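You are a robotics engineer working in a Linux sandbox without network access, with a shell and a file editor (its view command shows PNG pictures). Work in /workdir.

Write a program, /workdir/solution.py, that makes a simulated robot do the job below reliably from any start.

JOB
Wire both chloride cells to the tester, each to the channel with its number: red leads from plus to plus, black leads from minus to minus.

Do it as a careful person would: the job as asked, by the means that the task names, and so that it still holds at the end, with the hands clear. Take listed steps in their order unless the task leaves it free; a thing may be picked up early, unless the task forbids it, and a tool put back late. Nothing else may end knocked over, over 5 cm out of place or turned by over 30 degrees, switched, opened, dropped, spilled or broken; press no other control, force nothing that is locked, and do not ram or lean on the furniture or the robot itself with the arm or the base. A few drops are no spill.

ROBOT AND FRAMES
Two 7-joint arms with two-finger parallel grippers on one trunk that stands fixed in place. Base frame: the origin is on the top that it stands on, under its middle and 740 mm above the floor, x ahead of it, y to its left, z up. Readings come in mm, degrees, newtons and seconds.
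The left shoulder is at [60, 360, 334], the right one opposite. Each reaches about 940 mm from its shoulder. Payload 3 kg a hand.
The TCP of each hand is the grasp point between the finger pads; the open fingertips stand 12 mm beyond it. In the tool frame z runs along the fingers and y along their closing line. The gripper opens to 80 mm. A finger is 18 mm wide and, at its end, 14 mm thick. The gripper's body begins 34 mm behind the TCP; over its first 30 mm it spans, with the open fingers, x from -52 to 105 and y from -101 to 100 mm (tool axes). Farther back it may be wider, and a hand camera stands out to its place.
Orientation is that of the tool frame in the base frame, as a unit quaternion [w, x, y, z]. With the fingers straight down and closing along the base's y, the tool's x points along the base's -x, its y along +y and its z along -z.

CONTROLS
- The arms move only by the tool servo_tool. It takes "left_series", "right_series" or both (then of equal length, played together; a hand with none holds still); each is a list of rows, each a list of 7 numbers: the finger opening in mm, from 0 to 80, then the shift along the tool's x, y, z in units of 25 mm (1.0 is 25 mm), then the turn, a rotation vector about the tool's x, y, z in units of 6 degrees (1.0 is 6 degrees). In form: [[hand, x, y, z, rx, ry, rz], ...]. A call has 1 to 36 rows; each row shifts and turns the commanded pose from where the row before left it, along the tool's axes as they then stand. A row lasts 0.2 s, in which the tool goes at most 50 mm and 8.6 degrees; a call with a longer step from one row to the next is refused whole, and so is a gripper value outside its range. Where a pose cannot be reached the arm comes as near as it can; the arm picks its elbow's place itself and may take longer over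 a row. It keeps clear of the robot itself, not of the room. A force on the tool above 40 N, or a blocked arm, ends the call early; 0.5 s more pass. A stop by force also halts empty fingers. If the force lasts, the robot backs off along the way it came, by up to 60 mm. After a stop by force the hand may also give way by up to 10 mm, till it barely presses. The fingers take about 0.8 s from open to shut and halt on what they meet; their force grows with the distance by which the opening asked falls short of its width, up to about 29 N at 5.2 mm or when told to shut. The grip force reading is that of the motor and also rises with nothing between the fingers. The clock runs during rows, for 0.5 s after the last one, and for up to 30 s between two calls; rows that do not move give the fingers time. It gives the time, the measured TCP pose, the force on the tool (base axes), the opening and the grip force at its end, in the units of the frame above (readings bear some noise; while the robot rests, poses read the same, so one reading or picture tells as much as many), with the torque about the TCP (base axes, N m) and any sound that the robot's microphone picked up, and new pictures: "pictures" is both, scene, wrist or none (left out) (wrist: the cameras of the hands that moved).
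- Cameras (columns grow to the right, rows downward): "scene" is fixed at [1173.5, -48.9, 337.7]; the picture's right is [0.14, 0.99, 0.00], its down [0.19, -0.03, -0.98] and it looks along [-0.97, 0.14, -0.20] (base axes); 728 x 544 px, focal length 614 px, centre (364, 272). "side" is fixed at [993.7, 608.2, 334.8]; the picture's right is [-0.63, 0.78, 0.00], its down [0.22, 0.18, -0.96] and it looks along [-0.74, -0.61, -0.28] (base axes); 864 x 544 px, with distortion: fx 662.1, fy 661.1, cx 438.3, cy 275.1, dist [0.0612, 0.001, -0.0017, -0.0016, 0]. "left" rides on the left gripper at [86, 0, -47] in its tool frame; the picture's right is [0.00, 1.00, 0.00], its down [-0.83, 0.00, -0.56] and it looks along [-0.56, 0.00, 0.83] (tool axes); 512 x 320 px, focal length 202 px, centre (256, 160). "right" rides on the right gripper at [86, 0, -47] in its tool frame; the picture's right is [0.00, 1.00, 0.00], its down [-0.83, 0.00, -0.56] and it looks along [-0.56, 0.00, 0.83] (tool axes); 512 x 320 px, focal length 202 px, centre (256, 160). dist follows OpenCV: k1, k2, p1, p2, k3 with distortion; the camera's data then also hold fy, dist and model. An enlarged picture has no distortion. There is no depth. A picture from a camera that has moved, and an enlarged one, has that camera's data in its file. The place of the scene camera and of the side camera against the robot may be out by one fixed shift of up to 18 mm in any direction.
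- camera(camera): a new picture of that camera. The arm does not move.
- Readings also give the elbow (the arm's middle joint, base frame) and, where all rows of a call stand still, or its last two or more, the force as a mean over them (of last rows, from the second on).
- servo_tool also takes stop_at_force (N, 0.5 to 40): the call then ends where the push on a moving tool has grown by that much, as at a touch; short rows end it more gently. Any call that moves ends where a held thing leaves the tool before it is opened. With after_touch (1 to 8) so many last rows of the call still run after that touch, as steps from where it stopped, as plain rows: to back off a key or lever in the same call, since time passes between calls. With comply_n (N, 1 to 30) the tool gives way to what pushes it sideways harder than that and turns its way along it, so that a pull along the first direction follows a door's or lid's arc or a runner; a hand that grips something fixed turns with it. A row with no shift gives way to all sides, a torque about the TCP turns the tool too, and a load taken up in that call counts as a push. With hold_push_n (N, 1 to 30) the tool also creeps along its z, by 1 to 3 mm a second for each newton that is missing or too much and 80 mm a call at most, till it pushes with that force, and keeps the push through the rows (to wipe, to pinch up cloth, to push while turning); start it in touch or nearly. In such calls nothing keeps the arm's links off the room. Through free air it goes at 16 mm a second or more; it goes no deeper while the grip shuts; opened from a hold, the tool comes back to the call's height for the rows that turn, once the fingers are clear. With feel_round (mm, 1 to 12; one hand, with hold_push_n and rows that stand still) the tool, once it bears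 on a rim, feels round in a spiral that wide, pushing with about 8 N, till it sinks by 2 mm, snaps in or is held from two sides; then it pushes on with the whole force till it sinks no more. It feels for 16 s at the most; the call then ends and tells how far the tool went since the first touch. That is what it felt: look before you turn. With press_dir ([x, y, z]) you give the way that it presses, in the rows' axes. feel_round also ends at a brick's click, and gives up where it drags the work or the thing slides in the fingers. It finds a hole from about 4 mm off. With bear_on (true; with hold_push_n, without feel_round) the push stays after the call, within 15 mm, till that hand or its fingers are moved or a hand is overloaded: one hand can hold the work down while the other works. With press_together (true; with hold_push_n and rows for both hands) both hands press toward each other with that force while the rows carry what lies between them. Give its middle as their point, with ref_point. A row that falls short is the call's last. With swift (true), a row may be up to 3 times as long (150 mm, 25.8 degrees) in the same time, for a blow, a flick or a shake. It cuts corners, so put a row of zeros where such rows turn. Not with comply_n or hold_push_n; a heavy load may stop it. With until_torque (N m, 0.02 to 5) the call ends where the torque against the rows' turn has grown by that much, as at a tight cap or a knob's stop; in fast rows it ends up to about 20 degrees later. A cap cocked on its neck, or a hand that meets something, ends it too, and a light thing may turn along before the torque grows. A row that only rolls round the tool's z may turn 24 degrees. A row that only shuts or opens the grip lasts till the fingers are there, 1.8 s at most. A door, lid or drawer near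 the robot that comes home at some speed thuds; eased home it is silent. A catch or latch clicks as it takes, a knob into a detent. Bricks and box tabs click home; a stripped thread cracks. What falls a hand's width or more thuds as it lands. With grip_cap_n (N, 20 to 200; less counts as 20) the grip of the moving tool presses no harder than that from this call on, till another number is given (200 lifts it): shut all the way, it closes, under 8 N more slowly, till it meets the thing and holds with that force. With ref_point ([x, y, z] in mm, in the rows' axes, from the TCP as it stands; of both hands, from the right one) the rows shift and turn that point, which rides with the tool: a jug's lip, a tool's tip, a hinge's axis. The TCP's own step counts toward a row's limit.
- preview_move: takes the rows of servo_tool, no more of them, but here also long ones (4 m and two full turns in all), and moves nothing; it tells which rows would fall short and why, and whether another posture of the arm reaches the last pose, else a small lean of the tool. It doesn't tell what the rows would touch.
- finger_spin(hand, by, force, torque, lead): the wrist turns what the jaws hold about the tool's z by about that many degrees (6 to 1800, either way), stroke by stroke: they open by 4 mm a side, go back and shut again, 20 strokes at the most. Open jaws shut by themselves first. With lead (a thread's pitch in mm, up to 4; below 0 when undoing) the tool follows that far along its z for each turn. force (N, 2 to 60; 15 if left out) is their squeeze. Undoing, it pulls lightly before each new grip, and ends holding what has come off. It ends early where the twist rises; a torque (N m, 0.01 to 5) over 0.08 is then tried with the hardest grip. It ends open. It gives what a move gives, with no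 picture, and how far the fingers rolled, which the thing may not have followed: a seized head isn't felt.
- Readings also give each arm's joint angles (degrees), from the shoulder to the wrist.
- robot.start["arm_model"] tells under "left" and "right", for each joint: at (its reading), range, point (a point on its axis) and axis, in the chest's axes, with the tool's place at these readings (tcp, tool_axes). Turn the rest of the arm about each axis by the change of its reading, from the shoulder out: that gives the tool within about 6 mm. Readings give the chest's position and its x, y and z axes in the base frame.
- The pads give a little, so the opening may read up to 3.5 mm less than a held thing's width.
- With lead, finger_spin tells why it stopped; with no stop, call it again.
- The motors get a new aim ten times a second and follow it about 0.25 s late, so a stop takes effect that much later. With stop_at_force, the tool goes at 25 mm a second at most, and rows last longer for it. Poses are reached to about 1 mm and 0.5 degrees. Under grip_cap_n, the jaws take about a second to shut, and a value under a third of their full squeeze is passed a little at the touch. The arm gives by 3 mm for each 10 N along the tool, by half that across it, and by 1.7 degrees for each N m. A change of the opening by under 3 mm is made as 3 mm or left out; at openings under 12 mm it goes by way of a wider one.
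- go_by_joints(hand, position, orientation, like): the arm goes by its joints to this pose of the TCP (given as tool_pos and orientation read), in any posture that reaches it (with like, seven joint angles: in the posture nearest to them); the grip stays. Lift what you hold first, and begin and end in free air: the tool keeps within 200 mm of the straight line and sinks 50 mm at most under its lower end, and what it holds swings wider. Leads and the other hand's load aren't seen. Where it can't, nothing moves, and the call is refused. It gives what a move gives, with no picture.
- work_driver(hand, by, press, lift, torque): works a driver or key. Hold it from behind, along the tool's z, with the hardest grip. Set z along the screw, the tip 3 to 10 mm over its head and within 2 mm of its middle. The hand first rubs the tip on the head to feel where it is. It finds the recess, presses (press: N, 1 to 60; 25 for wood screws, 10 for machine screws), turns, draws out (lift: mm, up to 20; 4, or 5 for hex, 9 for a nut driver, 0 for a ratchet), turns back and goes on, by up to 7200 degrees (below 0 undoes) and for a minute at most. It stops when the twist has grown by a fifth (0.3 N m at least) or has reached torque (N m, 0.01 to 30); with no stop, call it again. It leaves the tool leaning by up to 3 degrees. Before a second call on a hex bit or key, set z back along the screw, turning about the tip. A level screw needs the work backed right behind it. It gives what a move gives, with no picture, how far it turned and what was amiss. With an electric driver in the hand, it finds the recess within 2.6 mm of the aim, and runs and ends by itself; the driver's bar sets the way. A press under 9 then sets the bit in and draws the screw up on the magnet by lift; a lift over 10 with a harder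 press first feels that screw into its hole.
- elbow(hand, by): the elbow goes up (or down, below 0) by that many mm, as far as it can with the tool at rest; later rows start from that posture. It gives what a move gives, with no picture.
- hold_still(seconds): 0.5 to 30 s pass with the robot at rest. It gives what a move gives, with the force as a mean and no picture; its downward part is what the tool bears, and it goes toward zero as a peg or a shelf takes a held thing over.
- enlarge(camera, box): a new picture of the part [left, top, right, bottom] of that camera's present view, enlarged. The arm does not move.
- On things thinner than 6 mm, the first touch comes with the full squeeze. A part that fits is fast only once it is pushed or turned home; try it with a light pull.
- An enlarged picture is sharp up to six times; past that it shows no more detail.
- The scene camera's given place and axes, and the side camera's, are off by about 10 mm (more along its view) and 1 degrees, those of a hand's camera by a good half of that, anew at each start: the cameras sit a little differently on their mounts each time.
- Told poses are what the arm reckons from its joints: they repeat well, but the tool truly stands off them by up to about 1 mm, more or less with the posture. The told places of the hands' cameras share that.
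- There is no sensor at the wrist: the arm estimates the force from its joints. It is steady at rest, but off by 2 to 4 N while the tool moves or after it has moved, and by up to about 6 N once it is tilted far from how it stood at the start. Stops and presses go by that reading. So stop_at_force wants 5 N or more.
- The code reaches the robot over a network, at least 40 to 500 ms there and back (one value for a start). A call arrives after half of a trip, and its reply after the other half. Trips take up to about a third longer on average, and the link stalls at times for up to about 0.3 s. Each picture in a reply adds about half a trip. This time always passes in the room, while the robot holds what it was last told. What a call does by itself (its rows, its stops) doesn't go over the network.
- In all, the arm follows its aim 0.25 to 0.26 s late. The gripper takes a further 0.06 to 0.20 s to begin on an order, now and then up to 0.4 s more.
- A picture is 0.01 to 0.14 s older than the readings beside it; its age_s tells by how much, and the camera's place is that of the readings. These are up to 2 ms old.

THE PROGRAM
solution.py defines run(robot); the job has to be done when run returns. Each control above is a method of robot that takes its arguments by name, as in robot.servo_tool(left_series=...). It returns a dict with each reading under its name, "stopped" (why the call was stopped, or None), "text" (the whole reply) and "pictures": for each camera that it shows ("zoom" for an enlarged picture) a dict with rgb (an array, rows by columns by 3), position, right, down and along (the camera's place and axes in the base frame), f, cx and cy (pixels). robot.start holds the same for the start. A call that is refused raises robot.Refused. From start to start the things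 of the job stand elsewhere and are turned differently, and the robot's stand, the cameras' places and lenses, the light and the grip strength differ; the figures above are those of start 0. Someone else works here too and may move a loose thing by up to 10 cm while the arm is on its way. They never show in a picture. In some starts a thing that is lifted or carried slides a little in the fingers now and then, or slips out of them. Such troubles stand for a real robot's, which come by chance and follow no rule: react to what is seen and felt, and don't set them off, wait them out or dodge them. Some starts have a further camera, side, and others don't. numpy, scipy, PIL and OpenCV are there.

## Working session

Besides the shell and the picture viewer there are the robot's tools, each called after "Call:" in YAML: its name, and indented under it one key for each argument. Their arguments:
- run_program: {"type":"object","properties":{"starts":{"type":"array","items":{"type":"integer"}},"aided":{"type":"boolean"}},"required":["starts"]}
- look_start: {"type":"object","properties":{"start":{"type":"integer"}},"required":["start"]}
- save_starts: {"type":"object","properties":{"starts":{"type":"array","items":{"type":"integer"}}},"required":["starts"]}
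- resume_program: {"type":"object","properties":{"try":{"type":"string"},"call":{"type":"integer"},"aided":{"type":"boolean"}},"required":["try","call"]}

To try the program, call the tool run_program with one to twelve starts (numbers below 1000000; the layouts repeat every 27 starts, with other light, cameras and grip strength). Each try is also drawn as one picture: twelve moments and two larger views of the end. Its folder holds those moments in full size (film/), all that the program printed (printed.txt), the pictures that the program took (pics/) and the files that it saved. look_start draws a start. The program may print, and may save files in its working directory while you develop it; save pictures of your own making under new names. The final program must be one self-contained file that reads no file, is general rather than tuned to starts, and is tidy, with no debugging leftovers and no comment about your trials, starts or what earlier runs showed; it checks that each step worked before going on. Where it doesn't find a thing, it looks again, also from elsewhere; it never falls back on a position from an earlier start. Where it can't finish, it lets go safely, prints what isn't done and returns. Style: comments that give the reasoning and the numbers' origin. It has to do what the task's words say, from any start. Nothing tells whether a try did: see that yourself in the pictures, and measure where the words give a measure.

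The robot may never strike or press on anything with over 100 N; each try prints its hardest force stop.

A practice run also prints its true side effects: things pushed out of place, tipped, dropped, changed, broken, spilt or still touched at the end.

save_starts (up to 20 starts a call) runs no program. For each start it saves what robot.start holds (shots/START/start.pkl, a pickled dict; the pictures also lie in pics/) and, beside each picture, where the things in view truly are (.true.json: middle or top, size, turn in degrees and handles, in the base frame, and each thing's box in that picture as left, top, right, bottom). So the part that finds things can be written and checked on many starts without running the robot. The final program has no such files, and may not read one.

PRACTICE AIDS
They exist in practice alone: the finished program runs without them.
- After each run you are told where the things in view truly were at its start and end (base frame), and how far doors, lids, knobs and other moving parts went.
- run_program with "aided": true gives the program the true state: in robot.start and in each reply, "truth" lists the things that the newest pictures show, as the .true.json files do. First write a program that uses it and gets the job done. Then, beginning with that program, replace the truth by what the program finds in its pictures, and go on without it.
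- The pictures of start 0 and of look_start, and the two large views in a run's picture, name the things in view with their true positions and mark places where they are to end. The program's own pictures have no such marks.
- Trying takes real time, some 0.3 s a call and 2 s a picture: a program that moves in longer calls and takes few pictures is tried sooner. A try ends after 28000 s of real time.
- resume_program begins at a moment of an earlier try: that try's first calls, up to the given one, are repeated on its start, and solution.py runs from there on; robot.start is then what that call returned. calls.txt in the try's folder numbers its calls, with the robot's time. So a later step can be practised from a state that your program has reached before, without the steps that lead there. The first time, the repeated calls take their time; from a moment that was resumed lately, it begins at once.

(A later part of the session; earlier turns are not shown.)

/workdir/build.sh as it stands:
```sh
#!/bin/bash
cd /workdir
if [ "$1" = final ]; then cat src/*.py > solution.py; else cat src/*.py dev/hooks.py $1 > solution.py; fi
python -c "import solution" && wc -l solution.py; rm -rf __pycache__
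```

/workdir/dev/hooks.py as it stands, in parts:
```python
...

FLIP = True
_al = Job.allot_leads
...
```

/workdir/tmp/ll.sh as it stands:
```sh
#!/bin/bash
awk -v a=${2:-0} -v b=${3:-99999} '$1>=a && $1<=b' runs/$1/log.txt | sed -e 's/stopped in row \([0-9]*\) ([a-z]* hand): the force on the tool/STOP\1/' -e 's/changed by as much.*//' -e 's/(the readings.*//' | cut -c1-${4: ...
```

Call:
run_program:
  starts: [1024,1025,1026,1027,1028,1029,1030,1031,1032,1033,1034,1035]

```text
start 1024: the program ran to its end; ended at 631 s after 380 calls; force stops 0; side effects: none; picture: runs/038_start1024/film.png
truly, at the start (base frame, mm): black lead middle [495.0, -44.0, 4.0]; black plug middle [376.0, -67.0, 7.0], turned 72.0 degrees; black plug middle [414.0, 49.0, 6.0], turned 68.0 degrees; red lead middle [472.0, 26.0, 3.0]; red plug middle [362.0, -27.0, 7.0], turned 85.0 degrees; red plug middle [372.0, 96.0, 7.0], turned 85.0 degrees; black lead middle [504.0, 224.0, 3.0]; black plug middle [382.0, 210.0, 7.0], turned 66.0 degrees; black plug middle [433.0, 324.0, 7.0], turned 66.0 degrees; red lead middle [563.0, 348.0, 3.0]; red plug middle [470.0, 268.0, 7.0], turned 100.0 degrees; red plug middle [448.0, 392.0, 7.0], turned 100.0 degrees; chloride cell middle [244.0, 409.0, 72.0], turned 88.0 degrees
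truly, at the end (base frame, mm): black lead middle [389.0, -79.0, 26.0]; black plug middle [283.0, -197.0, 45.0], turned 96.0 degrees; black plug middle [326.0, 51.0, 45.0], turned 90.0 degrees; red lead middle [391.0, -2.0, 25.0]; red plug middle [274.0, -103.0, 45.0], turned 95.0 degrees; red plug middle [326.0, 113.0, 45.0], turned 90.0 degrees; black lead middle [421.0, 275.0, 22.0]; black plug middle [326.0, 187.0, 45.0], turned 90.0 degrees; black plug middle [318.0, 358.0, 45.0], turned 88.0 degrees; red lead middle [419.0, 349.0, 25.0]; red plug middle [326.0, 249.0, 45.0], turned 90.0 degrees; red plug middle [322.0, 453.0, 45.0], turned 88.0 degrees; chloride cell middle [244.0, 409.0, 72.0], turned 88.0 degrees
connect: the pin does not find the hole
Both cells are wired to their channels.

start 1025: the program ran to its end; ended at 780 s after 429 calls; force stops 0; side effects: none; picture: runs/038_start1025/film.png
truly, at the start (base frame, mm): black lead middle [561.0, -352.0, 3.0]; black plug middle [442.0, -382.0, 7.0], turned 74.0 degrees; black plug middle [477.0, -263.0, 7.0], turned 74.0 degrees; red lead middle [491.0, -89.0, 3.0]; red plug middle [405.0, -176.0, 7.0], turned 105.0 degrees; red plug middle [373.0, -56.0, 7.0], turned 105.0 degrees; black lead middle [511.0, 108.0, 3.0]; black plug middle [446.0, 4.0, 7.0], turned 118.0 degrees; black plug middle [388.0, 114.0, 7.0], turned 118.0 degrees; red lead middle [594.0, 197.0, 1.0]; red plug middle [484.0, 141.0, 7.0], turned 88.0 degrees; red plug middle [493.0, 264.0, 6.0], turned 86.0 degrees; chloride cell middle [246.0, -327.0, 72.0], turned 109.0 degrees
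truly, at the end (base frame, mm): black lead middle [428.0, -249.0, 27.0]; black plug middle [340.0, -360.0, 45.0], turned 99.0 degrees; black plug middle [326.0, -149.0, 45.0], turned 90.0 degrees; red lead middle [424.0, -174.0, 23.0]; red plug middle [325.0, -266.0, 45.0], turned 99.0 degrees; red plug middle [326.0, -87.0, 45.0], turned 90.0 degrees; black lead middle [409.0, 83.0, 23.0]; black plug middle [326.0, -13.0, 45.0], turned 90.0 degrees; black plug middle [298.0, 167.0, 45.0], turned 95.0 degrees; red lead middle [400.0, 162.0, 26.0]; red plug middle [326.0, 49.0, 45.0], turned 90.0 degrees; red plug middle [290.0, 261.0, 45.0], turned 95.0 degrees; chloride cell middle [257.0, -325.0, 72.0], turned 99.0 degrees
connect: the left hand was stopped: stopped in row 3 (left hand): the held thing left the tool; the commanded pose is now the measured one
connect: the pin does not find the hole
Both cells are wired to their channels.

start 1026: the program ran to its end; ended at 551 s after 299 calls; force stops 0; side effects: none; picture: runs/038_start1026/film.png
truly, at the start (base frame, mm): black lead middle [509.0, -234.0, 3.0]; black plug middle [408.0, -304.0, 7.0], turned 94.0 degrees; black plug middle [399.0, -181.0, 7.0], turned 94.0 degrees; red lead middle [492.0, 121.0, 4.0]; red plug middle [425.0, 19.0, 7.0], turned 116.0 degrees; red plug middle [369.0, 129.0, 7.0], turned 117.0 degrees; black lead middle [551.0, 26.0, 3.0]; black plug middle [447.0, -40.0, 7.0], turned 92.0 degrees; black plug middle [443.0, 84.0, 7.0], turned 92.0 degrees; red lead middle [534.0, 419.0, 3.0]; red plug middle [477.0, 310.0, 7.0], turned 122.0 degrees; red plug middle [411.0, 415.0, 7.0], turned 122.0 degrees; chloride cell middle [242.0, 318.0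, 72.0], turned 88.0 degrees
truly, at the end (base frame, mm): black lead middle [414.0, -154.0, 24.0]; black plug middle [313.0, -254.0, 45.0], turned 91.0 degrees; black plug middle [326.0, -49.0, 45.0], turned 90.0 degrees; red lead middle [419.0, -74.0, 25.0]; red plug middle [313.0, -159.0, 45.0], turned 91.0 degrees; red plug middle [326.0, 13.0, 45.0], turned 90.0 degrees; black lead middle [419.0, 178.0, 22.0]; black plug middle [326.0, 87.0, 45.0], turned 90.0 degrees; black plug middle [316.0, 268.0, 45.0], turned 88.0 degrees; red lead middle [416.0, 257.0, 26.0]; red plug middle [326.0, 149.0, 45.0], turned 90.0 degrees; red plug middle [319.0, 363.0, 45.0], turned 88.0 degrees; chloride cell middle [241.0, 318.0, 72.0], turned 88.0 degrees
Both cells are wired to their channels.

start 1027: the program ran to its end; ended at 812 s after 403 calls; force stops 0; side effects: none; picture: runs/038_start1027/film.png
truly, at the start (base frame, mm): black lead middle [470.0, -68.0, 3.0]; black plug middle [349.0, -80.0, 7.0], turned 66.0 degrees; black plug middle [402.0, 39.0, 7.0], turned 60.0 degrees; red lead middle [492.0, 72.0, 4.0]; red plug middle [414.0, -27.0, 7.0], turned 114.0 degrees; red plug middle [370.0, 105.0, 7.0], turned 104.0 degrees; black lead middle [493.0, 255.0, 3.0]; black plug middle [377.0, 215.0, 7.0], turned 78.0 degrees; black plug middle [401.0, 337.0, 7.0], turned 79.0 degrees; red lead middle [607.0, 287.0, -1.0]; red plug middle [494.0, 238.0, 7.0], turned 84.0 degrees; red plug middle [509.0, 359.0, 6.0], turned 84.0 degrees; chloride cell middle [255.0, 415.0, 72.0], turned 80.0 degrees
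truly, at the end (base frame, mm): black lead middle [367.0, -83.0, 24.0]; black plug middle [249.0, -193.0, 45.0], turned 89.0 degrees; black plug middle [326.0, 51.0, 45.0], turned 90.0 degrees; red lead middle [377.0, -8.0, 26.0]; red plug middle [251.0, -98.0, 45.0], turned 89.0 degrees; red plug middle [326.0, 113.0, 45.0], turned 90.0 degrees; black lead middle [425.0, 268.0, 22.0]; black plug middle [326.0, 187.0, 45.0], turned 90.0 degrees; black plug middle [326.0, 360.0, 45.0], turned 82.0 degrees; red lead middle [427.0, 349.0, 24.0]; red plug middle [326.0, 249.0, 45.0], turned 90.0 degrees; red plug middle [338.0, 454.0, 45.0], turned 82.0 degrees; chloride cell middle [257.0, 417.0, 72.0], turned 82.0 degrees
connect: the fingers did not get hold of the lead
connect: the fingers did not get hold of the lead
connect: the fingers did not get hold of the lead
connect: the fingers did not get hold of the lead
connect: the fingers did not get hold of the lead
Both cells are wired to their channels.

start 1028: the program ran to its end; ended at 874 s after 407 calls; force stops 0; side effects: none; picture: runs/038_start1028/film.png
truly, at the start (base frame, mm): black lead middle [514.0, -317.0, 3.0]; black plug middle [457.0, -426.0, 7.0], turned 122.0 degrees; black plug middle [391.0, -321.0, 7.0], turned 122.0 degrees; red lead middle [538.0, -86.0, 4.0]; red plug middle [468.0, -188.0, 7.0], turned 118.0 degrees; red plug middle [421.0, -83.0, 7.0], turned 121.0 degrees; black lead middle [525.0, 26.0, 3.0]; black plug middle [421.0, -25.0, 7.0], turned 82.0 degrees; black plug middle [419.0, 96.0, 7.0], turned 84.0 degrees; red lead middle [518.0, 262.0, 3.0]; red plug middle [410.0, 205.0, 7.0], turned 88.0 degrees; red plug middle [415.0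, 328.0, 7.0], turned 88.0 degrees; chloride cell middle [241.0, -321.0, 72.0], turned 91.0 degrees
truly, at the end (base frame, mm): black lead middle [416.0, -259.0, 30.0]; black plug middle [318.0, -366.0, 45.0], turned 91.0 degrees; black plug middle [326.0, -149.0, 45.0], turned 90.0 degrees; red lead middle [418.0, -186.0, 23.0]; red plug middle [316.0, -271.0, 45.0], turned 91.0 degrees; red plug middle [326.0, -87.0, 45.0], turned 90.0 degrees; black lead middle [426.0, 68.0, 22.0]; black plug middle [326.0, -13.0, 45.0], turned 90.0 degrees; black plug middle [327.0, 160.0, 45.0], turned 80.0 degrees; red lead middle [431.0, 144.0, 25.0]; red plug middle [326.0, 49.0, 45.0], turned 89.0 degrees; red plug middle [343.0, 253.0, 45.0], turned 80.0 degrees; chloride cell middle [241.0, -321.0, 72.0], turned 91.0 degrees; chloride cell middle [260.0, 219.0, 72.0], turned 80.0 degrees
connect: the left hand was stopped: stopped in row 3 (left hand): the held thing left the tool; the commanded pose is now the measured one
Both cells are wired to their channels.

start 1029: the program ran to its end; ended at 534 s after 297 calls; force stops 0; side effects: none; picture: runs/038_start1029/film.png
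truly, at the start (base frame, mm): black lead middle [551.0, -101.0, 3.0]; black plug middle [451.0, -172.0, 7.0], turned 95.0 degrees; black plug middle [441.0, -48.0, 7.0], turned 95.0 degrees; red lead middle [547.0, 108.0, 4.0]; red plug middle [425.0, 94.0, 7.0], turned 66.0 degrees; red plug middle [475.0, 207.0, 6.0], turned 67.0 degrees; black lead middle [527.0, 219.0, 3.0]; black plug middle [422.0, 155.0, 7.0], turned 90.0 degrees; black plug middle [419.0, 279.0, 7.0], turned 91.0 degrees; red lead middle [563.0, 489.0, 3.0]; red plug middle [502.0, 383.0, 7.0], turned 120.0 degrees; red plug middle [440.0, 490.0, 7.0], turned 120.0 degrees; chloride cell middle [253.0, 407.0, 72.0], turned 106.0 degrees
truly, at the end (base frame, mm): black lead middle [382.0, -79.0, 24.0]; black plug middle [271.0, -192.0, 45.0], turned 92.0 degrees; black plug middle [326.0, 51.0, 45.0], turned 90.0 degrees; red lead middle [389.0, 1.0, 28.0]; red plug middle [267.0, -97.0, 45.0], turned 92.0 degrees; red plug middle [326.0, 113.0, 45.0], turned 90.0 degrees; black lead middle [424.0, 292.0, 21.0]; black plug middle [326.0, 187.0, 45.0], turned 90.0 degrees; black plug middle [339.0, 382.0, 45.0], turned 106.0 degrees; red lead middle [408.0, 372.0, 30.0]; red plug middle [326.0, 249.0, 45.0], turned 90.0 degrees; red plug middle [313.0, 473.0, 45.0], turned 105.0 degrees; chloride cell middle [253.0, 407.0, 72.0], turned 106.0 degrees
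Both cells are wired to their channels.

start 1030: the program ran to its end; ended at 688 s after 383 calls; force stops 0; side effects: none; picture: runs/038_start1030/film.png
truly, at the start (base frame, mm): black lead middle [568.0, -349.0, 2.0]; black plug middle [451.0, -387.0, 7.0], turned 77.0 degrees; black plug middle [478.0, -266.0, 7.0], turned 77.0 degrees; red lead middle [526.0, -106.0, 3.0]; red plug middle [466.0, -198.0, 7.0], turned 109.0 degrees; red plug middle [394.0, -101.0, 7.0], turned 113.0 degrees; black lead middle [543.0, -116.0, 4.0]; black plug middle [406.0, -133.0, 7.0], turned 72.0 degrees; black plug middle [493.0, -5.0, 7.0], turned 60.0 degrees; red lead middle [515.0, 124.0, 3.0]; red plug middle [397.0, 91.0, 7.0], turned 75.0 degrees; red plug middle [428.0, 211.0, 7.0], turned 75.0 degrees; chloride cell middle [258.0, -397.0, 72.0], turned 105.0 degrees; chloride cell middle [207.0, 120.0, 72.0], turned 84.0 degrees
truly, at the end (base frame, mm): black lead middle [434.0, -327.0, 22.0]; black plug middle [347.0, -429.0, 45.0], turned 101.0 degrees; black plug middle [326.0, -249.0, 45.0], turned 90.0 degrees; red lead middle [429.0, -255.0, 23.0]; red plug middle [328.0, -336.0, 45.0], turned 101.0 degrees; red plug middle [326.0, -187.0, 45.0], turned 90.0 degrees; black lead middle [408.0, -8.0, 26.0]; black plug middle [326.0, -113.0, 45.0], turned 90.0 degrees; black plug middle [300.0, 84.0, 45.0], turned 97.0 degrees; red lead middle [394.0, 71.0, 25.0]; red plug middle [326.0, -51.0, 45.0], turned 90.0 degrees; red plug middle [289.0, 178.0, 45.0], turned 96.0 degrees; chloride cell middle [263.0, -397.0, 72.0], turned 101.0 degrees
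connect: the plug is not where it was seen
Both cells are wired to their channels.

start 1031: the program ran to its end; ended at 582 s after 329 calls; force stops 0; side effects: none; picture: runs/038_start1031/film.png
truly, at the start (base frame, mm): black lead middle [562.0, -106.0, 4.0]; black plug middle [472.0, -186.0, 7.0], turned 104.0 degrees; black plug middle [444.0, -69.0, 6.0], turned 97.0 degrees; red lead middle [491.0, -86.0, 3.0]; red plug middle [367.0, -88.0, 7.0], turned 60.0 degrees; red plug middle [431.0, 18.0, 7.0], turned 63.0 degrees; black lead middle [506.0, 97.0, 3.0]; black plug middle [383.0, 93.0, 7.0], turned 61.0 degrees; black plug middle [443.0, 202.0, 7.0], turned 61.0 degrees; red lead middle [559.0, 342.0, 3.0]; red plug middle [460.0, 270.0, 7.0], turned 96.0 degrees; red plug middle [448.0, 394.0, 7.0], turned 96.0 degrees; chloride cell middle [228.0, -248.0, 72.0], turned 120.0 degrees
truly, at the end (base frame, mm): black lead middle [415.0, -162.0, 23.0]; black plug middle [330.0, -292.0, 45.0], turned 104.0 degrees; black plug middle [326.0, -49.0, 45.0], turned 90.0 degrees; red lead middle [410.0, -86.0, 27.0]; red plug middle [307.0, -200.0, 45.0], turned 104.0 degrees; red plug middle [326.0, 13.0, 45.0], turned 90.0 degrees; black lead middle [429.0, 180.0, 23.0]; black plug middle [326.0, 87.0, 45.0], turned 90.0 degrees; black plug middle [342.0, 278.0, 45.0], turned 94.0 degrees; red lead middle [422.0, 260.0, 27.0]; red plug middle [326.0, 149.0, 45.0], turned 90.0 degrees; red plug middle [336.0, 372.0, 45.0], turned 94.0 degrees; chloride cell middle [263.0, 320.0, 72.0], turned 94.0 degrees; chloride cell middle [244.0, -265.0, 72.0], turned 104.0 degrees
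Both cells are wired to their channels.

start 1032: the program ran to its end; ended at 626 s after 311 calls; force stops 0; side effects: none; picture: runs/038_start1032/film.png
truly, at the start (base frame, mm): black lead middle [492.0, -128.0, 3.0]; black plug middle [377.0, -171.0, 7.0], turned 80.0 degrees; black plug middle [398.0, -49.0, 7.0], turned 80.0 degrees; red lead middle [524.0, -35.0, 4.0]; red plug middle [438.0, -122.0, 6.0], turned 106.0 degrees; red plug middle [405.0, -3.0, 7.0], turned 105.0 degrees; black lead middle [498.0, 188.0, 3.0]; black plug middle [403.0, 110.0, 7.0], turned 99.0 degrees; black plug middle [383.0, 232.0, 7.0], turned 99.0 degrees; red lead middle [461.0, 393.0, 3.0]; red plug middle [367.0, 315.0, 7.0], turned 99.0 degrees; red plug middle [347.0, 438.0, 7.0], turned 99.0 degrees
truly, at the end (base frame, mm): black lead middle [414.0, -159.0, 24.0]; black plug middle [317.0, -267.0, 45.0], turned 93.0 degrees; black plug middle [326.0, -49.0, 45.0], turned 90.0 degrees; red lead middle [417.0, -81.0, 24.0]; red plug middle [312.0, -172.0, 45.0], turned 93.0 degrees; red plug middle [326.0, 13.0, 45.0], turned 90.0 degrees; black lead middle [419.0, 172.0, 23.0]; black plug middle [326.0, 87.0, 45.0], turned 90.0 degrees; black plug middle [314.0, 260.0, 45.0], turned 85.0 degrees; red lead middle [420.0, 250.0, 25.0]; red plug middle [326.0, 149.0, 45.0], turned 90.0 degrees; red plug middle [323.0, 355.0, 45.0], turned 85.0 degrees; chloride cell middle [243.0, 315.0, 72.0], turned 85.0 degrees; chloride cell middle [238.0, -224.0, 72.0], turned 93.0 degrees
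Both cells are wired to their channels.

start 1033: the program ran to its end; ended at 626 s after 347 calls; force stops 0; side effects: none; picture: runs/038_start1033/film.png
truly, at the start (base frame, mm): black lead middle [540.0, -200.0, 4.0]; black plug middle [418.0, -213.0, 7.0], turned 65.0 degrees; black plug middle [469.0, -99.0, 7.0], turned 64.0 degrees; red lead middle [504.0, -98.0, 3.0]; red plug middle [393.0, -150.0, 7.0], turned 85.0 degrees; red plug middle [403.0, -26.0, 7.0], turned 82.0 degrees; black lead middle [487.0, 29.0, 3.0]; black plug middle [364.0, 38.0, 7.0], turned 55.0 degrees; black plug middle [435.0, 139.0, 7.0], turned 55.0 degrees; red lead middle [507.0, 292.0, 3.0]; red plug middle [386.0, 272.0, 7.0], turned 69.0 degrees; red plug middle [430.0, 388.0, 7.0], turned 69.0 degrees; chloride cell middle [256.0, 264.0, 72.0], turned 78.0 degrees; chloride cell middle [247.0, -276.0, 72.0], turned 102.0 degrees
truly, at the end (base frame, mm): black lead middle [423.0, -205.0, 26.0]; black plug middle [334.0, -317.0, 45.0], turned 97.0 degrees; black plug middle [326.0, -99.0, 45.0], turned 90.0 degrees; red lead middle [417.0, -123.0, 23.0]; red plug middle [323.0, -223.0, 45.0], turned 96.0 degrees; red plug middle [326.0, -37.0, 45.0], turned 90.0 degrees; black lead middle [426.0, 113.0, 22.0]; black plug middle [326.0, 37.0, 45.0], turned 90.0 degrees; black plug middle [327.0, 203.0, 45.0], turned 81.0 degrees; red lead middle [430.0, 194.0, 24.0]; red plug middle [326.0, 99.0, 45.0], turned 90.0 degrees; red plug middle [342.0, 297.0, 45.0], turned 81.0 degrees; chloride cell middle [253.0, -279.0, 72.0], turned 96.0 degrees; chloride cell middle [259.0, 262.0, 72.0], turned 81.0 degrees
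Both cells are wired to their channels.

start 1034: the program ran to its end; ended at 681 s after 377 calls; force stops 0; side effects: none; picture: runs/038_start1034/film.png
truly, at the start (base frame, mm): black lead middle [508.0, -204.0, 3.0]; black plug middle [389.0, -234.0, 7.0], turned 74.0 degrees; black plug middle [423.0, -115.0, 7.0], turned 74.0 degrees; red lead middle [508.0, 105.0, 3.0]; red plug middle [414.0, 34.0, 7.0], turned 97.0 degrees; red plug middle [391.0, 152.0, 7.0], turned 93.0 degrees; black lead middle [537.0, 124.0, 4.0]; black plug middle [421.0, 81.0, 7.0], turned 83.0 degrees; black plug middle [442.0, 199.0, 7.0], turned 80.0 degrees; red lead middle [479.0, 506.0, 3.0]; red plug middle [397.0, 416.0, 7.0], turned 108.0 degrees; red plug middle [359.0, 534.0, 7.0], turned 108.0 degrees; chloride cell middle [270.0, 406.0, 72.0], turned 89.0 degrees; chloride cell middle [172.0, -97.0, 72.0], turned 84.0 degrees
truly, at the end (base frame, mm): black lead middle [359.0, -85.0, 26.0]; black plug middle [237.0, -179.0, 45.0], turned 73.0 degrees; black plug middle [326.0, 51.0, 45.0], turned 90.0 degrees; red lead middle [385.0, -4.0, 27.0]; red plug middle [265.0, -88.0, 45.0], turned 73.0 degrees; red plug middle [326.0, 113.0, 45.0], turned 90.0 degrees; black lead middle [434.0, 264.0, 23.0]; black plug middle [326.0, 187.0, 45.0], turned 90.0 degrees; black plug middle [345.0, 356.0, 45.0], turned 89.0 degrees; red lead middle [432.0, 347.0, 27.0]; red plug middle [326.0, 249.0, 45.0], turned 90.0 degrees; red plug middle [347.0, 451.0, 45.0], turned 89.0 degrees; chloride cell middle [270.0, 406.0, 72.0], turned 89.0 degrees
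connect: the right hand was stopped: stopped in row 2 (right hand): the held thing left the tool; the commanded pose is now the measured one
connect: the pin does not find the hole
Both cells are wired to their channels.

start 1035: the program ran to its end; ended at 634 s after 332 calls; force stops 0; side effects: none; picture: runs/038_start1035/film.png
truly, at the start (base frame, mm): black lead middle [594.0, -264.0, 1.0]; black plug middle [474.0, -283.0, 7.0], turned 69.0 degrees; black plug middle [518.0, -168.0, 7.0], turned 69.0 degrees; red lead middle [519.0, 53.0, 3.0]; red plug middle [406.0, 6.0, 7.0], turned 82.0 degrees; red plug middle [423.0, 129.0, 7.0], turned 82.0 degrees; black lead middle [545.0, 128.0, 4.0]; black plug middle [442.0, 60.0, 7.0], turned 95.0 degrees; black plug middle [436.0, 183.0, 7.0], turned 93.0 degrees; red lead middle [622.0, 332.0, -5.0]; red plug middle [541.0, 241.0, 7.0], turned 108.0 degrees; red plug middle [504.0, 358.0, 6.0], turned 108.0 degrees; chloride cell middle [263.0, 302.0, 72.0], turned 87.0 degrees
truly, at the end (base frame, mm): black lead middle [412.0, -160.0, 24.0]; black plug middle [312.0, -263.0, 45.0], turned 91.0 degrees; black plug middle [326.0, -49.0, 45.0], turned 90.0 degrees; red lead middle [416.0, -80.0, 23.0]; red plug middle [311.0, -168.0, 45.0], turned 91.0 degrees; red plug middle [326.0, 13.0, 45.0], turned 90.0 degrees; black lead middle [430.0, 165.0, 22.0]; black plug middle [326.0, 87.0, 45.0], turned 90.0 degrees; black plug middle [336.0, 250.0, 45.0], turned 86.0 degrees; red lead middle [431.0, 244.0, 27.0]; red plug middle [326.0, 149.0, 45.0], turned 90.0 degrees; red plug middle [341.0, 345.0, 45.0], turned 86.0 degrees; chloride cell middle [263.0, 302.0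, 72.0], turned 87.0 degrees
Both cells are wired to their channels.
```

```bash
cd /workdir && python - <<'E'
import glob,cv2,numpy as np
for run in ('037','038'):
    ims=[]
    for d in sorted(glob.glob(f'runs/{run}_*')):
        im=cv2.imread(sorted(glob.glob(d+'/film/*.png'))[-1]); h,w=im.shape[:2]
        im=cv2.resize(im[int(h*.36):int(h*.93),:],(600,256),interpolation=cv2.INTER_AREA)
        cv2.putText(im,d[-4:],(5,18),0,0.6,(0,255,255),2); ims.append(im)
    cv2.imwrite(f'tmp/end{run}.png',np.vstack([np.hstack(ims[i:i+3]) for i in range(0,12,3)]))
E
cat tmp/maps.py; awk '$2>55 && $2<420 && $4!="servo_tool"{printf "%s@%s ",$1,$2}' runs/038_start1027/calls.txt; echo; ls runs/038_start1027/pics | grep png | tr '\n' ' ' | cut -c1-1500
```

```text
import sys,glob,json,cv2,numpy as np,os
run=sys.argv[1]; a,b=int(sys.argv[2]),int(sys.argv[3]); kind=sys.argv[4] if len(sys.argv)>4 else 'map'; cols=int(sys.argv[5]) if len(sys.argv)>5 else 4
T={int(l.split()[0]):l.split()[1] for l in open(f'runs/{run}/calls.txt') if l[0].isdigit()}
ims=[]
for f in sorted(glob.glob(f'runs/{run}/pics/*_zoom.json'),key=lambda f:int(os.path.basename(f).split('_')[0])):
    n=int(os.path.basename(f).split('_')[0]); j=json.load(open(f))
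    k='map' if j['position'][2]>300 and j['f']<290 else 'hover' if 300<j['f']<340 and j['position'][2]<300 else 'held' if j['f']>560 else 'other'
    if a<=n<=b and k in kind:
        im=cv2.resize(cv2.imread(f[:-5]+'.png'),(384,240),interpolation=cv2.INTER_AREA); cv2.putText(im,f'{n} y{j["position"][1]:.0f}',(3,14),0,.5,(0,255,255)); ims.append(im)
print(len(ims))
while len(ims)%cols: ims.append(ims[0]*0)
cv2.imwrite('tmp/v.png',np.vstack([np.hstack(ims[i:i+cols]) for i in range(0,len(ims),cols)]))
35@57.0 38@65.1 40@69.2 42@71.0 50@95.7 52@99.1 54@106.0 59@121.3 61@124.2 73@148.7 74@149.1 76@152.4 78@155.9 80@163.1 85@179.7 87@182.6 100@207.8 101@208.3 103@211.6 105@216.0 107@219.8 116@246.1 118@250.6 123@264.1 125@267.1 139@293.2 140@293.7 142@296.6 144@298.5 152@312.7 154@315.6 156@319.3 161@335.3 163@338.2 179@367.1 180@367.5 183@375.5 185@377.4 193@391.0 195@393.6 197@399.4 202@412.5 204@415.5 
000_left.png 000_right.png 000_scene.png 000_side.png 005_right.png 008_zoom.png 010_zoom.png 013_zoom.png 015_zoom.png 018_right.png 020_zoom.png 024_zoom.png 027_zoom.png 029_zoom.png 032_zoom.png 034_left.png 037_zoom.png 039_zoom.png 042_zoom.png 044_zoom.png 048_zoom.png 051_zoom.png 053_zoom.png 064_zoom.png 066_zoom.png 069_zoom.png 076_right.png 078_zoom.png 093_right.png 094_zoom.png 096_zoom.png 099_zoom.png 101_zoom.png 108_right.png 110_zoom.png 125_right.png 126_zoom.png 128_zoom.png 131_zoom.png 133_zoom.png 144_zoom.png 146_zoom.png 152_right.png 154_zoom.png 170_right.png 171_zoom.png 173_zoom.png 175_zoom.png 184_zoom.png 186_zoom.png 189_zoom.png 194_right.png 197_zoom.png 214_right.png 215_zoom.png 218_zoom.png 221_zoom.png 229_zoom.png 231_zoom.png 234_zoom.png 239_left.png 241_zoom.png 259_left.png 260_zoom.png 262_zoom.png 264_zoom.png 266_zoom.png 272_left.png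 274_zoom.png 290_left.png 291_zoom.png 293_zoom.png 295_zoom.png 302_zoom.png 304_zoom.png 306_zoom.png 312_zoom.png 314_zoom.png 316_zoom.png 323_zoom.png 325_zoom.png 327_zoom.png 334_zoom.png 336_zoom.png 338_zoom.png 344_zoom.png 346_zoom.png 348_zoom.png 354_left.png 356_zoom.png 370_left.png 371_zoom.png 373_zoom.png 375_zoom.png 377_zoom.png 388_zoom.png 390_zoom.png 401_zoom.png 403_zoom.png 408_left.png 410_zoom.png 426_left.png 427_zoom.png 429_left.png 430_zoom.png 432_left.png 433_zoom.png 435_left.png 436_zoom.png 438_left.png 439_zoom.png 441_left.png 442_zoom.png 444_left.png 445_zo
```

View /workdir/tmp/end037.png

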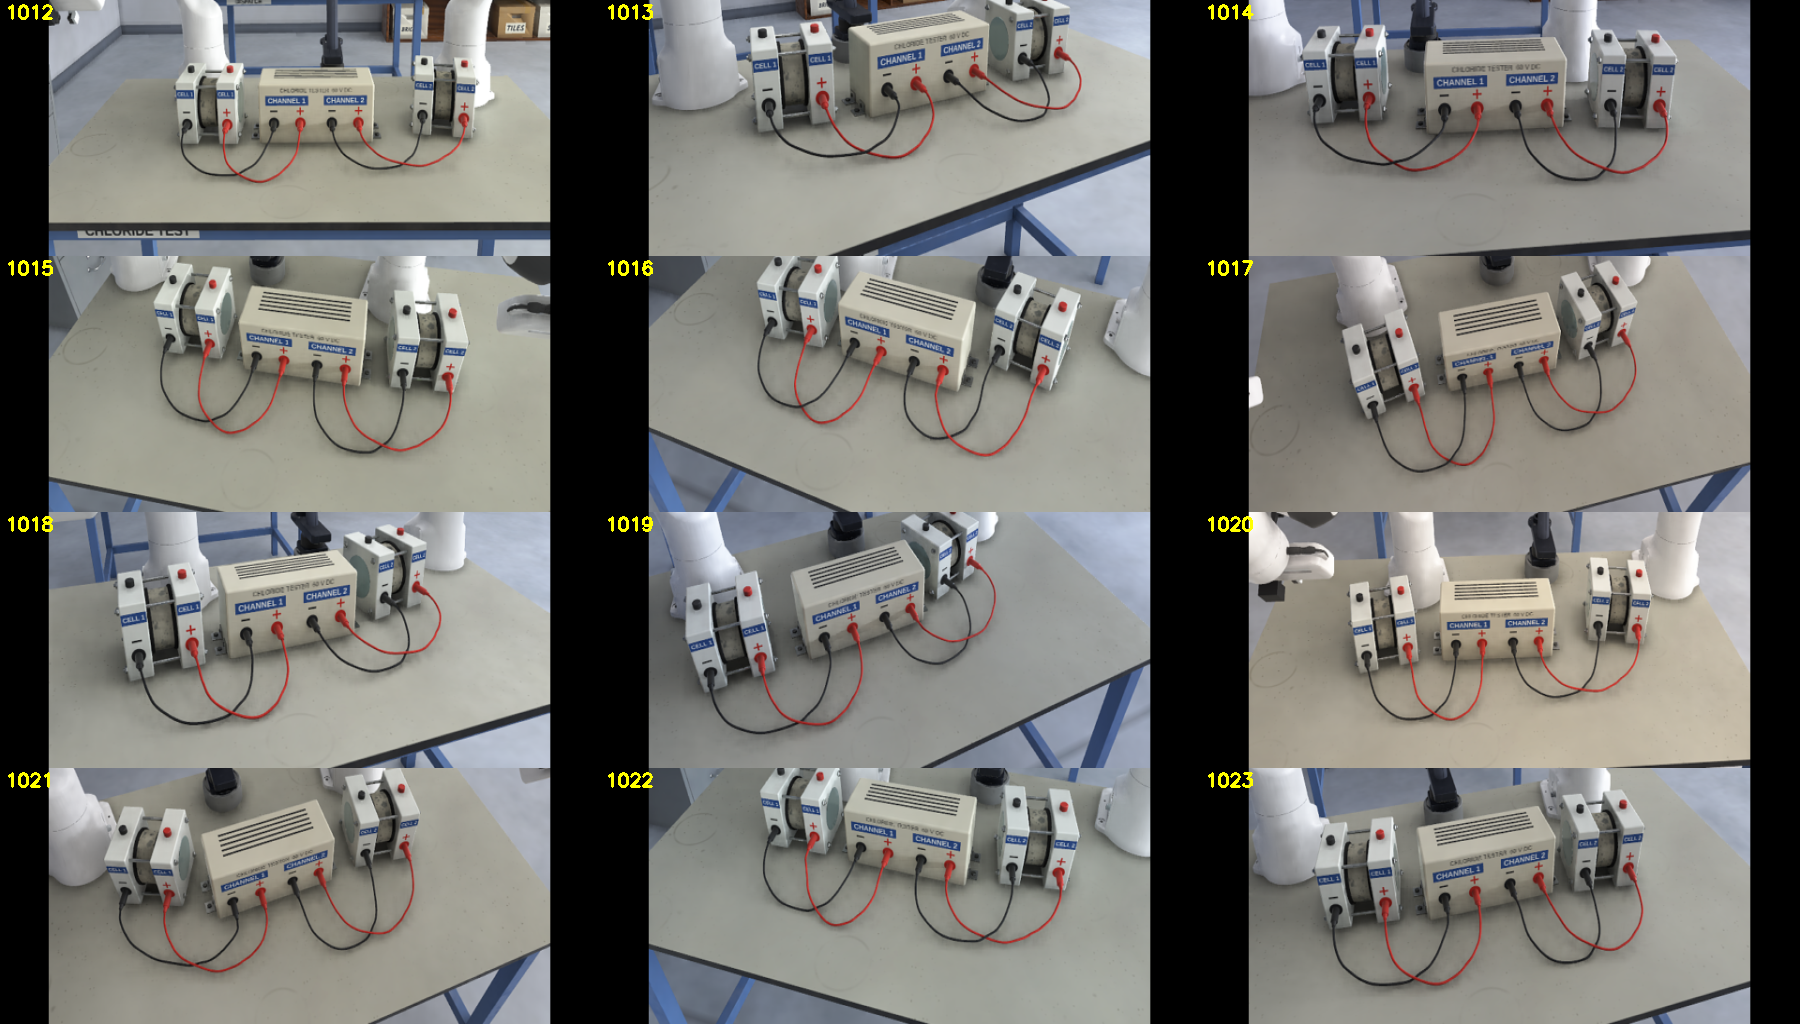

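View /workdir/tmp/end038.png

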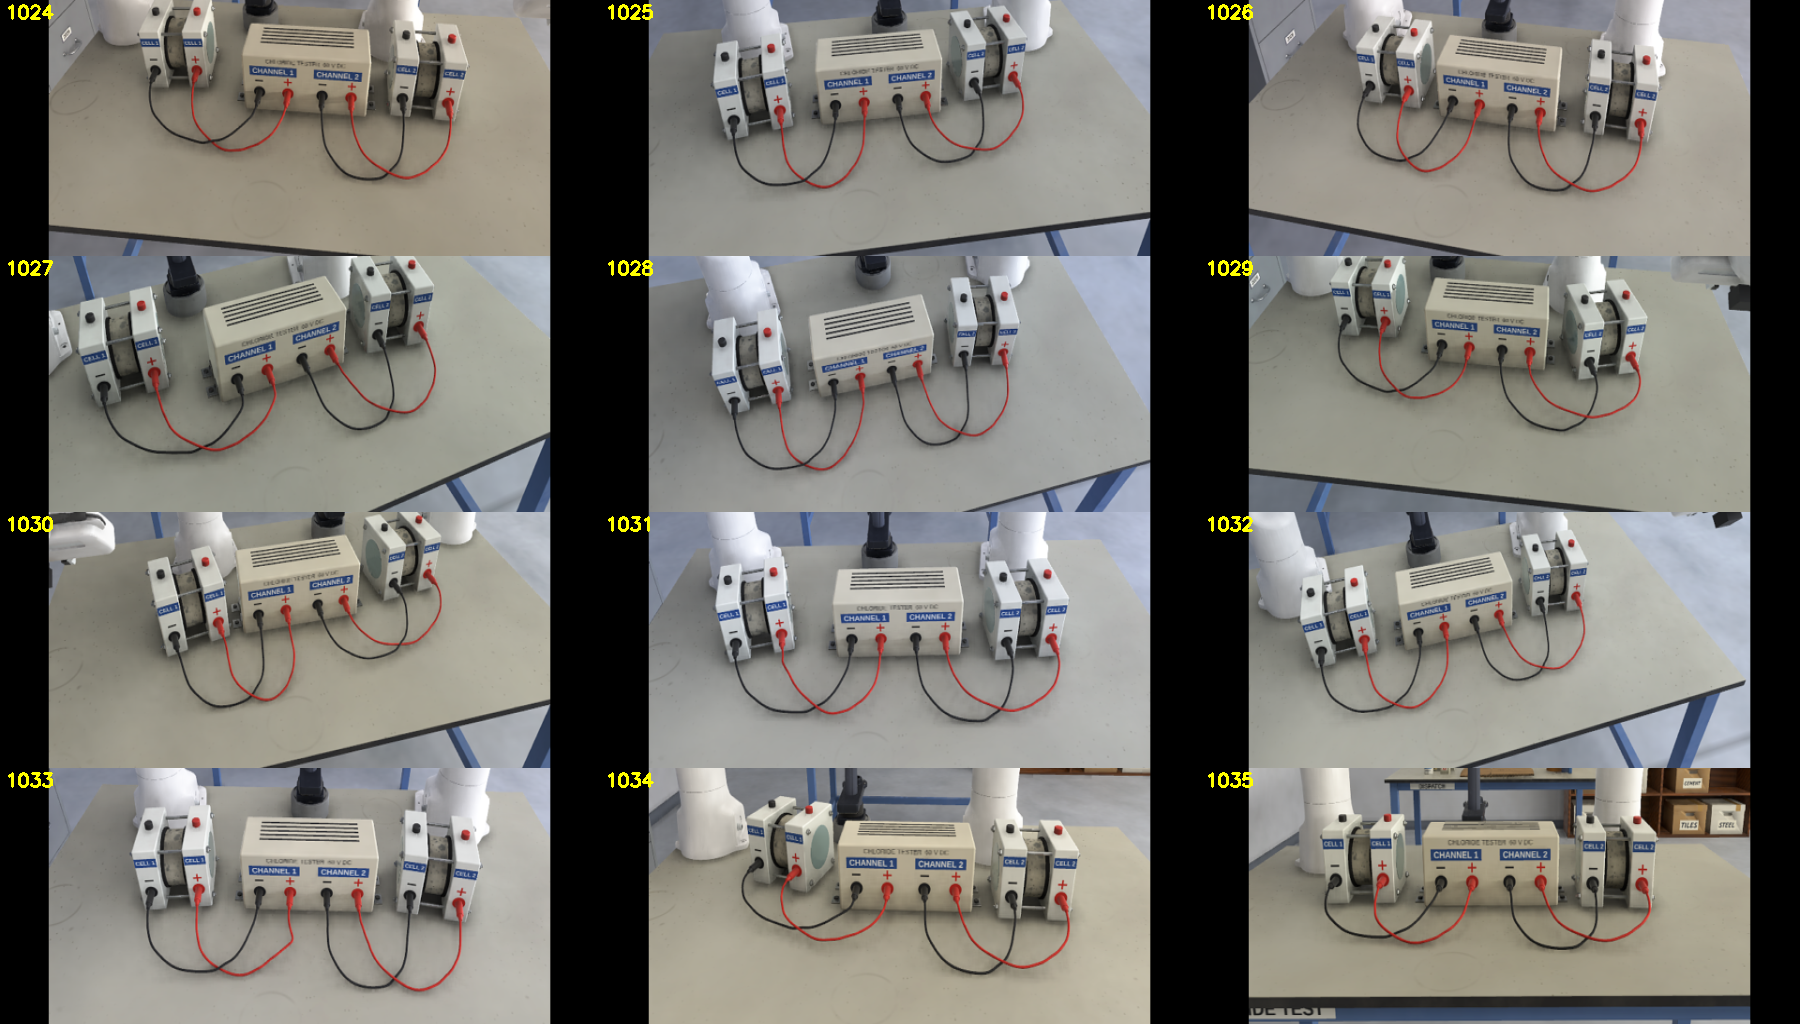

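```bash
cd /workdir && python tmp/maps.py 038_start1027 293 356 hover 3; sed -n 262,290p runs/038_start1027/calls.txt | tr '\n' ';'
```

```text
6
262 527.1 s enlarge;263 530.8 s servo_tool;264 531.2 s enlarge;265 534.2 s servo_tool;266 536.8 s servo_tool;267 538.2 s servo_tool;268 539.8 s servo_tool;269 543.3 s servo_tool;270 543.7 s enlarge;271 546.0 s servo_tool;272 546.4 s enlarge;273 550.2 s servo_tool;274 550.5 s enlarge;275 554.5 s servo_tool;276 556.9 s servo_tool;277 558.3 s servo_tool;278 560.2 s servo_tool;279 564.6 s servo_tool;280 564.9 s enlarge;281 567.3 s servo_tool;282 567.6 s enlarge;283 571.6 s servo_tool;284 571.8 s enlarge;285 575.6 s servo_tool;286 578.2 s servo_tool;287 579.6 s servo_tool;288 581.2 s servo_tool;289 585.6 s servo_tool;290 585.9 s enlarge;
```

View /workdir/tmp/v.png

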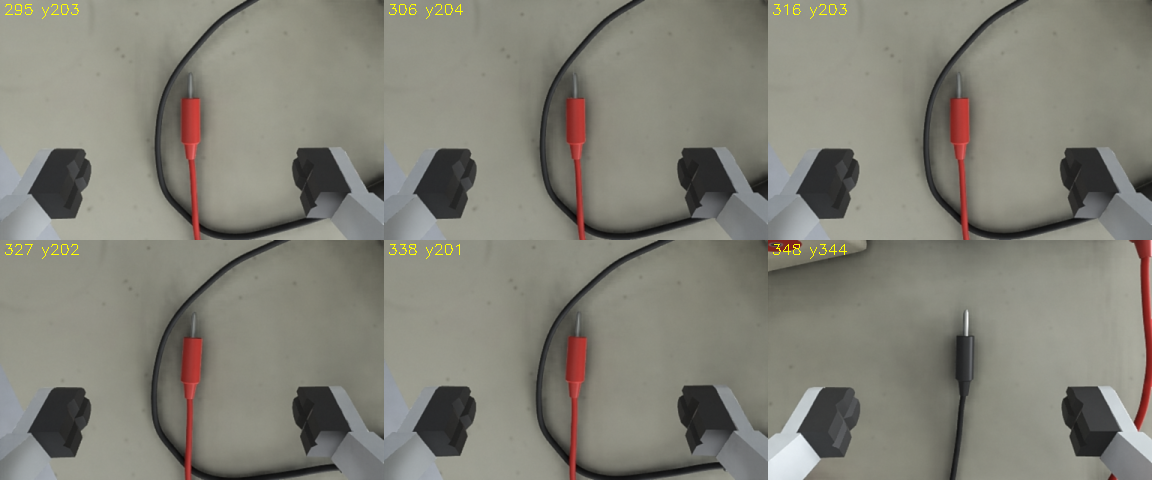

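```bash
cd /workdir && cp solution.py tmp/final_v11.py && sed -i 's/^FLIP = True/FLIP = False/' dev/hooks.py && ./build.sh && grep -n '^FLIP' solution.py
```

```text
1956 solution.py
1951:FLIP = False
```

Call:
run_program:
  starts: [1027,1023]
  aided: true

```text
start 1027: the program ran to its end; ended at 822 s after 406 calls; force stops 0; side effects: none; picture: runs/039_start1027/film.png
truly, at the start (base frame, mm): black lead middle [470.0, -68.0, 3.0]; black plug middle [349.0, -80.0, 7.0], turned 66.0 degrees; black plug middle [402.0, 39.0, 7.0], turned 60.0 degrees; red lead middle [492.0, 72.0, 4.0]; red plug middle [414.0, -27.0, 7.0], turned 114.0 degrees; red plug middle [370.0, 105.0, 7.0], turned 104.0 degrees; black lead middle [493.0, 255.0, 3.0]; black plug middle [377.0, 215.0, 7.0], turned 78.0 degrees; black plug middle [401.0, 337.0, 7.0], turned 79.0 degrees; red lead middle [607.0, 287.0, -1.0]; red plug middle [494.0, 238.0, 7.0], turned 84.0 degrees; red plug middle [509.0, 359.0, 6.0], turned 84.0 degrees; chloride cell middle [255.0, 415.0, 72.0], turned 80.0 degrees
truly, at the end (base frame, mm): black lead middle [367.0, -83.0, 24.0]; black plug middle [250.0, -194.0, 45.0], turned 88.0 degrees; black plug middle [326.0, 51.0, 45.0], turned 90.0 degrees; red lead middle [378.0, -8.0, 26.0]; red plug middle [253.0, -99.0, 45.0], turned 88.0 degrees; red plug middle [326.0, 113.0, 45.0], turned 90.0 degrees; black lead middle [425.0, 268.0, 22.0]; black plug middle [326.0, 187.0, 45.0], turned 90.0 degrees; black plug middle [326.0, 359.0, 45.0], turned 82.0 degrees; red lead middle [428.0, 349.0, 25.0]; red plug middle [326.0, 249.0, 45.0], turned 90.0 degrees; red plug middle [339.0, 453.0, 45.0], turned 82.0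 degrees; chloride cell middle [257.0, 417.0, 72.0], turned 82.0 degrees
connect: the fingers did not get hold of the lead
connect: the fingers did not get hold of the lead
connect: the fingers did not get hold of the lead
connect: the fingers did not get hold of the lead
connect: the fingers did not get hold of the lead
Both cells are wired to their channels.

start 1023: the program ran to its end; ended at 532 s after 308 calls; force stops 0; side effects: none; picture: runs/039_start1023/film.png
truly, at the start (base frame, mm): black lead middle [496.0, -146.0, 3.0]; black plug middle [446.0, -261.0, 7.0], turned 127.0 degrees; black plug middle [376.0, -159.0, 7.0], turned 127.0 degrees; red lead middle [491.0, -94.0, 4.0]; red plug middle [370.0, -83.0, 7.0], turned 54.0 degrees; red plug middle [440.0, 19.0, 7.0], turned 54.0 degrees; black lead middle [511.0, 94.0, 3.0]; black plug middle [389.0, 93.0, 7.0], turned 60.0 degrees; black plug middle [451.0, 201.0, 7.0], turned 60.0 degrees; red lead middle [571.0, 335.0, 2.0]; red plug middle [473.0, 262.0, 7.0], turned 96.0 degrees; red plug middle [459.0, 385.0, 7.0], turned 96.0 degrees; chloride cell middle [270.0, 304.0, 72.0], turned 83.0 degrees; chloride cell middle [225.0, -204.0, 72.0], turned 84.0 degrees
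truly, at the end (base frame, mm): black lead middle [402.0, -165.0, 23.0]; black plug middle [296.0, -259.0, 45.0], turned 84.0 degrees; black plug middle [326.0, -49.0, 45.0], turned 90.0 degrees; red lead middle [413.0, -84.0, 24.0]; red plug middle [306.0, -165.0, 45.0], turned 84.0 degrees; red plug middle [326.0, 13.0, 45.0], turned 90.0 degrees; black lead middle [433.0, 162.0, 22.0]; black plug middle [326.0, 87.0, 45.0], turned 90.0 degrees; black plug middle [340.0, 248.0, 45.0], turned 83.0 degrees; red lead middle [436.0, 240.0, 27.0]; red plug middle [326.0, 149.0, 45.0], turned 90.0 degrees; red plug middle [352.0, 342.0, 45.0], turned 83.0 degrees; chloride cell middle [270.0, 304.0, 72.0], turned 83.0 degrees
Both cells are wired to their channels.
```

```bash
cd /workdir && cp tmp/final_v11.py solution.py; T=$(grep -m1 'did not get hold' runs/039_start1027/log.txt | awk '{print int($1)}'); tmp/ll.sh 039_start1027 $((T-12)) $((T+175)) 175 | grep -E 'nudge<pinch|tug_grip|plug_grip.*Pose|hover_look \[|make_way \[|choose' | cut -c1-175 | head -34
```

```text
 519.2 c256 v69 hover_look [, Plug(r [469.7 210.4] 54 s1.00)] -> [Plug(r [471.1 210.4] 54 s1.00), True]
 519.2 c256 v69 tug_grip [, Wire(channel 2 plus), Plug(r [471.1 210.4] 54 s1.00)] -> Grip(Pose([459.8 198.4  14.4] y54 l20) b-12 y0 p0)
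 525.3 c258 v69      l nudge<pinch 12 [460.  198.8  17.4] y53.6 l20.0 w12.2 F [-1.2 -0.6  1.6] STOP10 
 528.5 c260 v69 make_way [, Wire(channel 2 minus), Plug(b [389.8 339.6] -12 s0.93), Plug(r [469.7 210.4] 54 s1.00)] !! the fingers did not get hold of the lead
 534.8 c264 v71 choose [, Wire(channel 2 minus), [Plug(b [389.8 339.6] -12 s0.92)], None] -> Plug(b [389.8 339.6] -12 s0.92)
 538.9 c266 v72 hover_look [, Plug(r [469.7 210.4] 54 s1.00)] -> [Plug(r [471.5 210.6] 55 s1.00), True]
 538.9 c266 v72 tug_grip [, Wire(channel 2 plus), Plug(r [471.5 210.6] 55 s1.00)] -> Grip(Pose([486.2 227.5  14.4] y85 l20) b26 y-0 p0)
 545.2 c268 v72      l nudge<pinch 12 [486.2 228.1  18.2] y84.5 l20.2 w24.1 F [ 0.3 -0.6 -0.4] STOP8 
 548.2 c270 v72 make_way [, Wire(channel 2 minus), Plug(b [389.8 339.6] -12 s0.92), Plug(r [469.7 210.4] 54 s1.00)] !! the fingers did not get hold of the lead
 555.2 c274 v74 choose [, Wire(channel 2 minus), [Plug(b [385.8 341.6] -12 s0.91)], None] -> Plug(b [385.8 341.6] -12 s0.91)
 559.8 c276 v75 hover_look [, Plug(r [473.  209.5] 60 s1.00)] -> [Plug(r [472.1 209.4] 56 s1.00), True]
 559.8 c276 v75 tug_grip [, Wire(channel 2 plus), Plug(r [472.1 209.4] 56 s1.00)] -> Grip(Pose([486.8 235.3  14.4] y-94 l20) b26 y-180 p0)
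 569.5 c278 v75      l nudge<pinch 12 [486.6 235.7  17.7] y-93.8 l20.2 w24.8 F [-0.5 -0.7  0.9] STOP8 
 572.5 c280 v75 make_way [, Wire(channel 2 minus), Plug(b [385.8 341.6] -12 s0.91), Plug(r [473.  209.5] 60 s1.00)] !! the fingers did not get hold of the lead
 579.3 c284 v77 choose [, Wire(channel 2 minus), [Plug(b [389.8 339.6] -12 s0.92)], None] -> Plug(b [389.8 339.6] -12 s0.92)
 583.7 c286 v78 hover_look [, Plug(r [473.  209.5] 60 s1.00)] -> [Plug(r [472.2 209.2] 56 s1.00), True]
 583.7 c286 v78 tug_grip [, Wire(channel 2 plus), Plug(r [472.2 209.2] 56 s1.00)] -> Grip(Pose([476.4 211.5  14.4] y86 l20) b8 y-0 p0)
 590.2 c288 v78      l nudge<pinch 12 [477.8 211.5  17.6] y86.1 l20.0 w24.1 F [-0.5 -0.5  1.5] STOP9 
 593.4 c290 v78 make_way [, Wire(channel 2 minus), Plug(b [389.8 339.6] -12 s0.92), Plug(r [473.  209.5] 60 s1.00)] !! the fingers did not get hold of the lead
 600.9 c294 v80 choose [, Wire(channel 2 minus), [Plug(b [389.8 339.6] -12 s0.93)], None] -> Plug(b [389.8 339.6] -12 s0.93)
 605.3 c296 v81 hover_look [, Plug(r [471.  207.5] 60 s1.00)] -> [Plug(r [472.9 209.5] 57 s1.00), True]
 605.3 c296 v81 tug_grip [, Wire(channel 2 plus), Plug(r [472.9 209.5] 57 s1.00)] -> Grip(Pose([465.7 194.7  14.4] y57 l20) b-12 y-0 p0)
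 611.2 c298 v81      l nudge<pinch 12 [466.2 195.4  17.8] y57.1 l20.2 w11.5 F [-0.4  0.1  1. ] STOP9 
 614.5 c300 v81 make_way [, Wire(channel 2 minus), Plug(b [389.8 339.6] -12 s0.93), Plug(r [471.  207.5] 60 s1.00)] !! the fingers did not get hold of the lead
 620.7 c304 v83 choose [, Wire(channel 2 minus), [Plug(b [389.8 339.6] -12 s0.93)], None] -> Plug(b [389.8 339.6] -12 s0.93)
 624.1 c306 v84 hover_look [, Plug(b [389.8 339.6] -12 s0.93)] -> [Plug(b [389.7 342.5] -14 s1.00), True]
 624.1 c306 v84 plug_grip [, Plug(b [389.7 342.5] -14 s1.00)] -> Pose([413.7 336.3  15. ] y-14 l40)
 630.6 c308 v84      l nudge<pinch 12 [414.6 335.7  14.7] y-14.2 l39.9 w24.5 F [-0.2  0.  -0.6] STOP11 
 676.9 c333 v90 choose [, Wire(channel 2 plus), [Plug(r [443.7 232.4] 54 s1.00)], None] -> Plug(r [443.7 232.4] 54 s1.00)
 680.7 c335 v91 hover_look [, Plug(r [443.7 232.4] 54 s1.00)] -> [Plug(r [445.7 234.4] 54 s1.00), True]
 680.7 c335 v91 tug_grip [, Wire(channel 2 plus), Plug(r [445.7 234.4] 54 s1.00)] -> Grip(Pose([483.3 289.9  14.4] y16 l20) b70 y0 p88)
 688.4 c337 v91      l nudge<pinch 12 [483.7 289.6  14.2] y16.6 l20.2 w23.4 F [ 0.2 -2.   0.4] STOP11 
```

```bash
cd /workdir && ./build.sh final && cmp solution.py runs/038_start1035/solution.py && echo "identical to the build of the last 24 unaided tries"
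```

```text
1875 solution.py
identical to the build of the last 24 unaided tries
```

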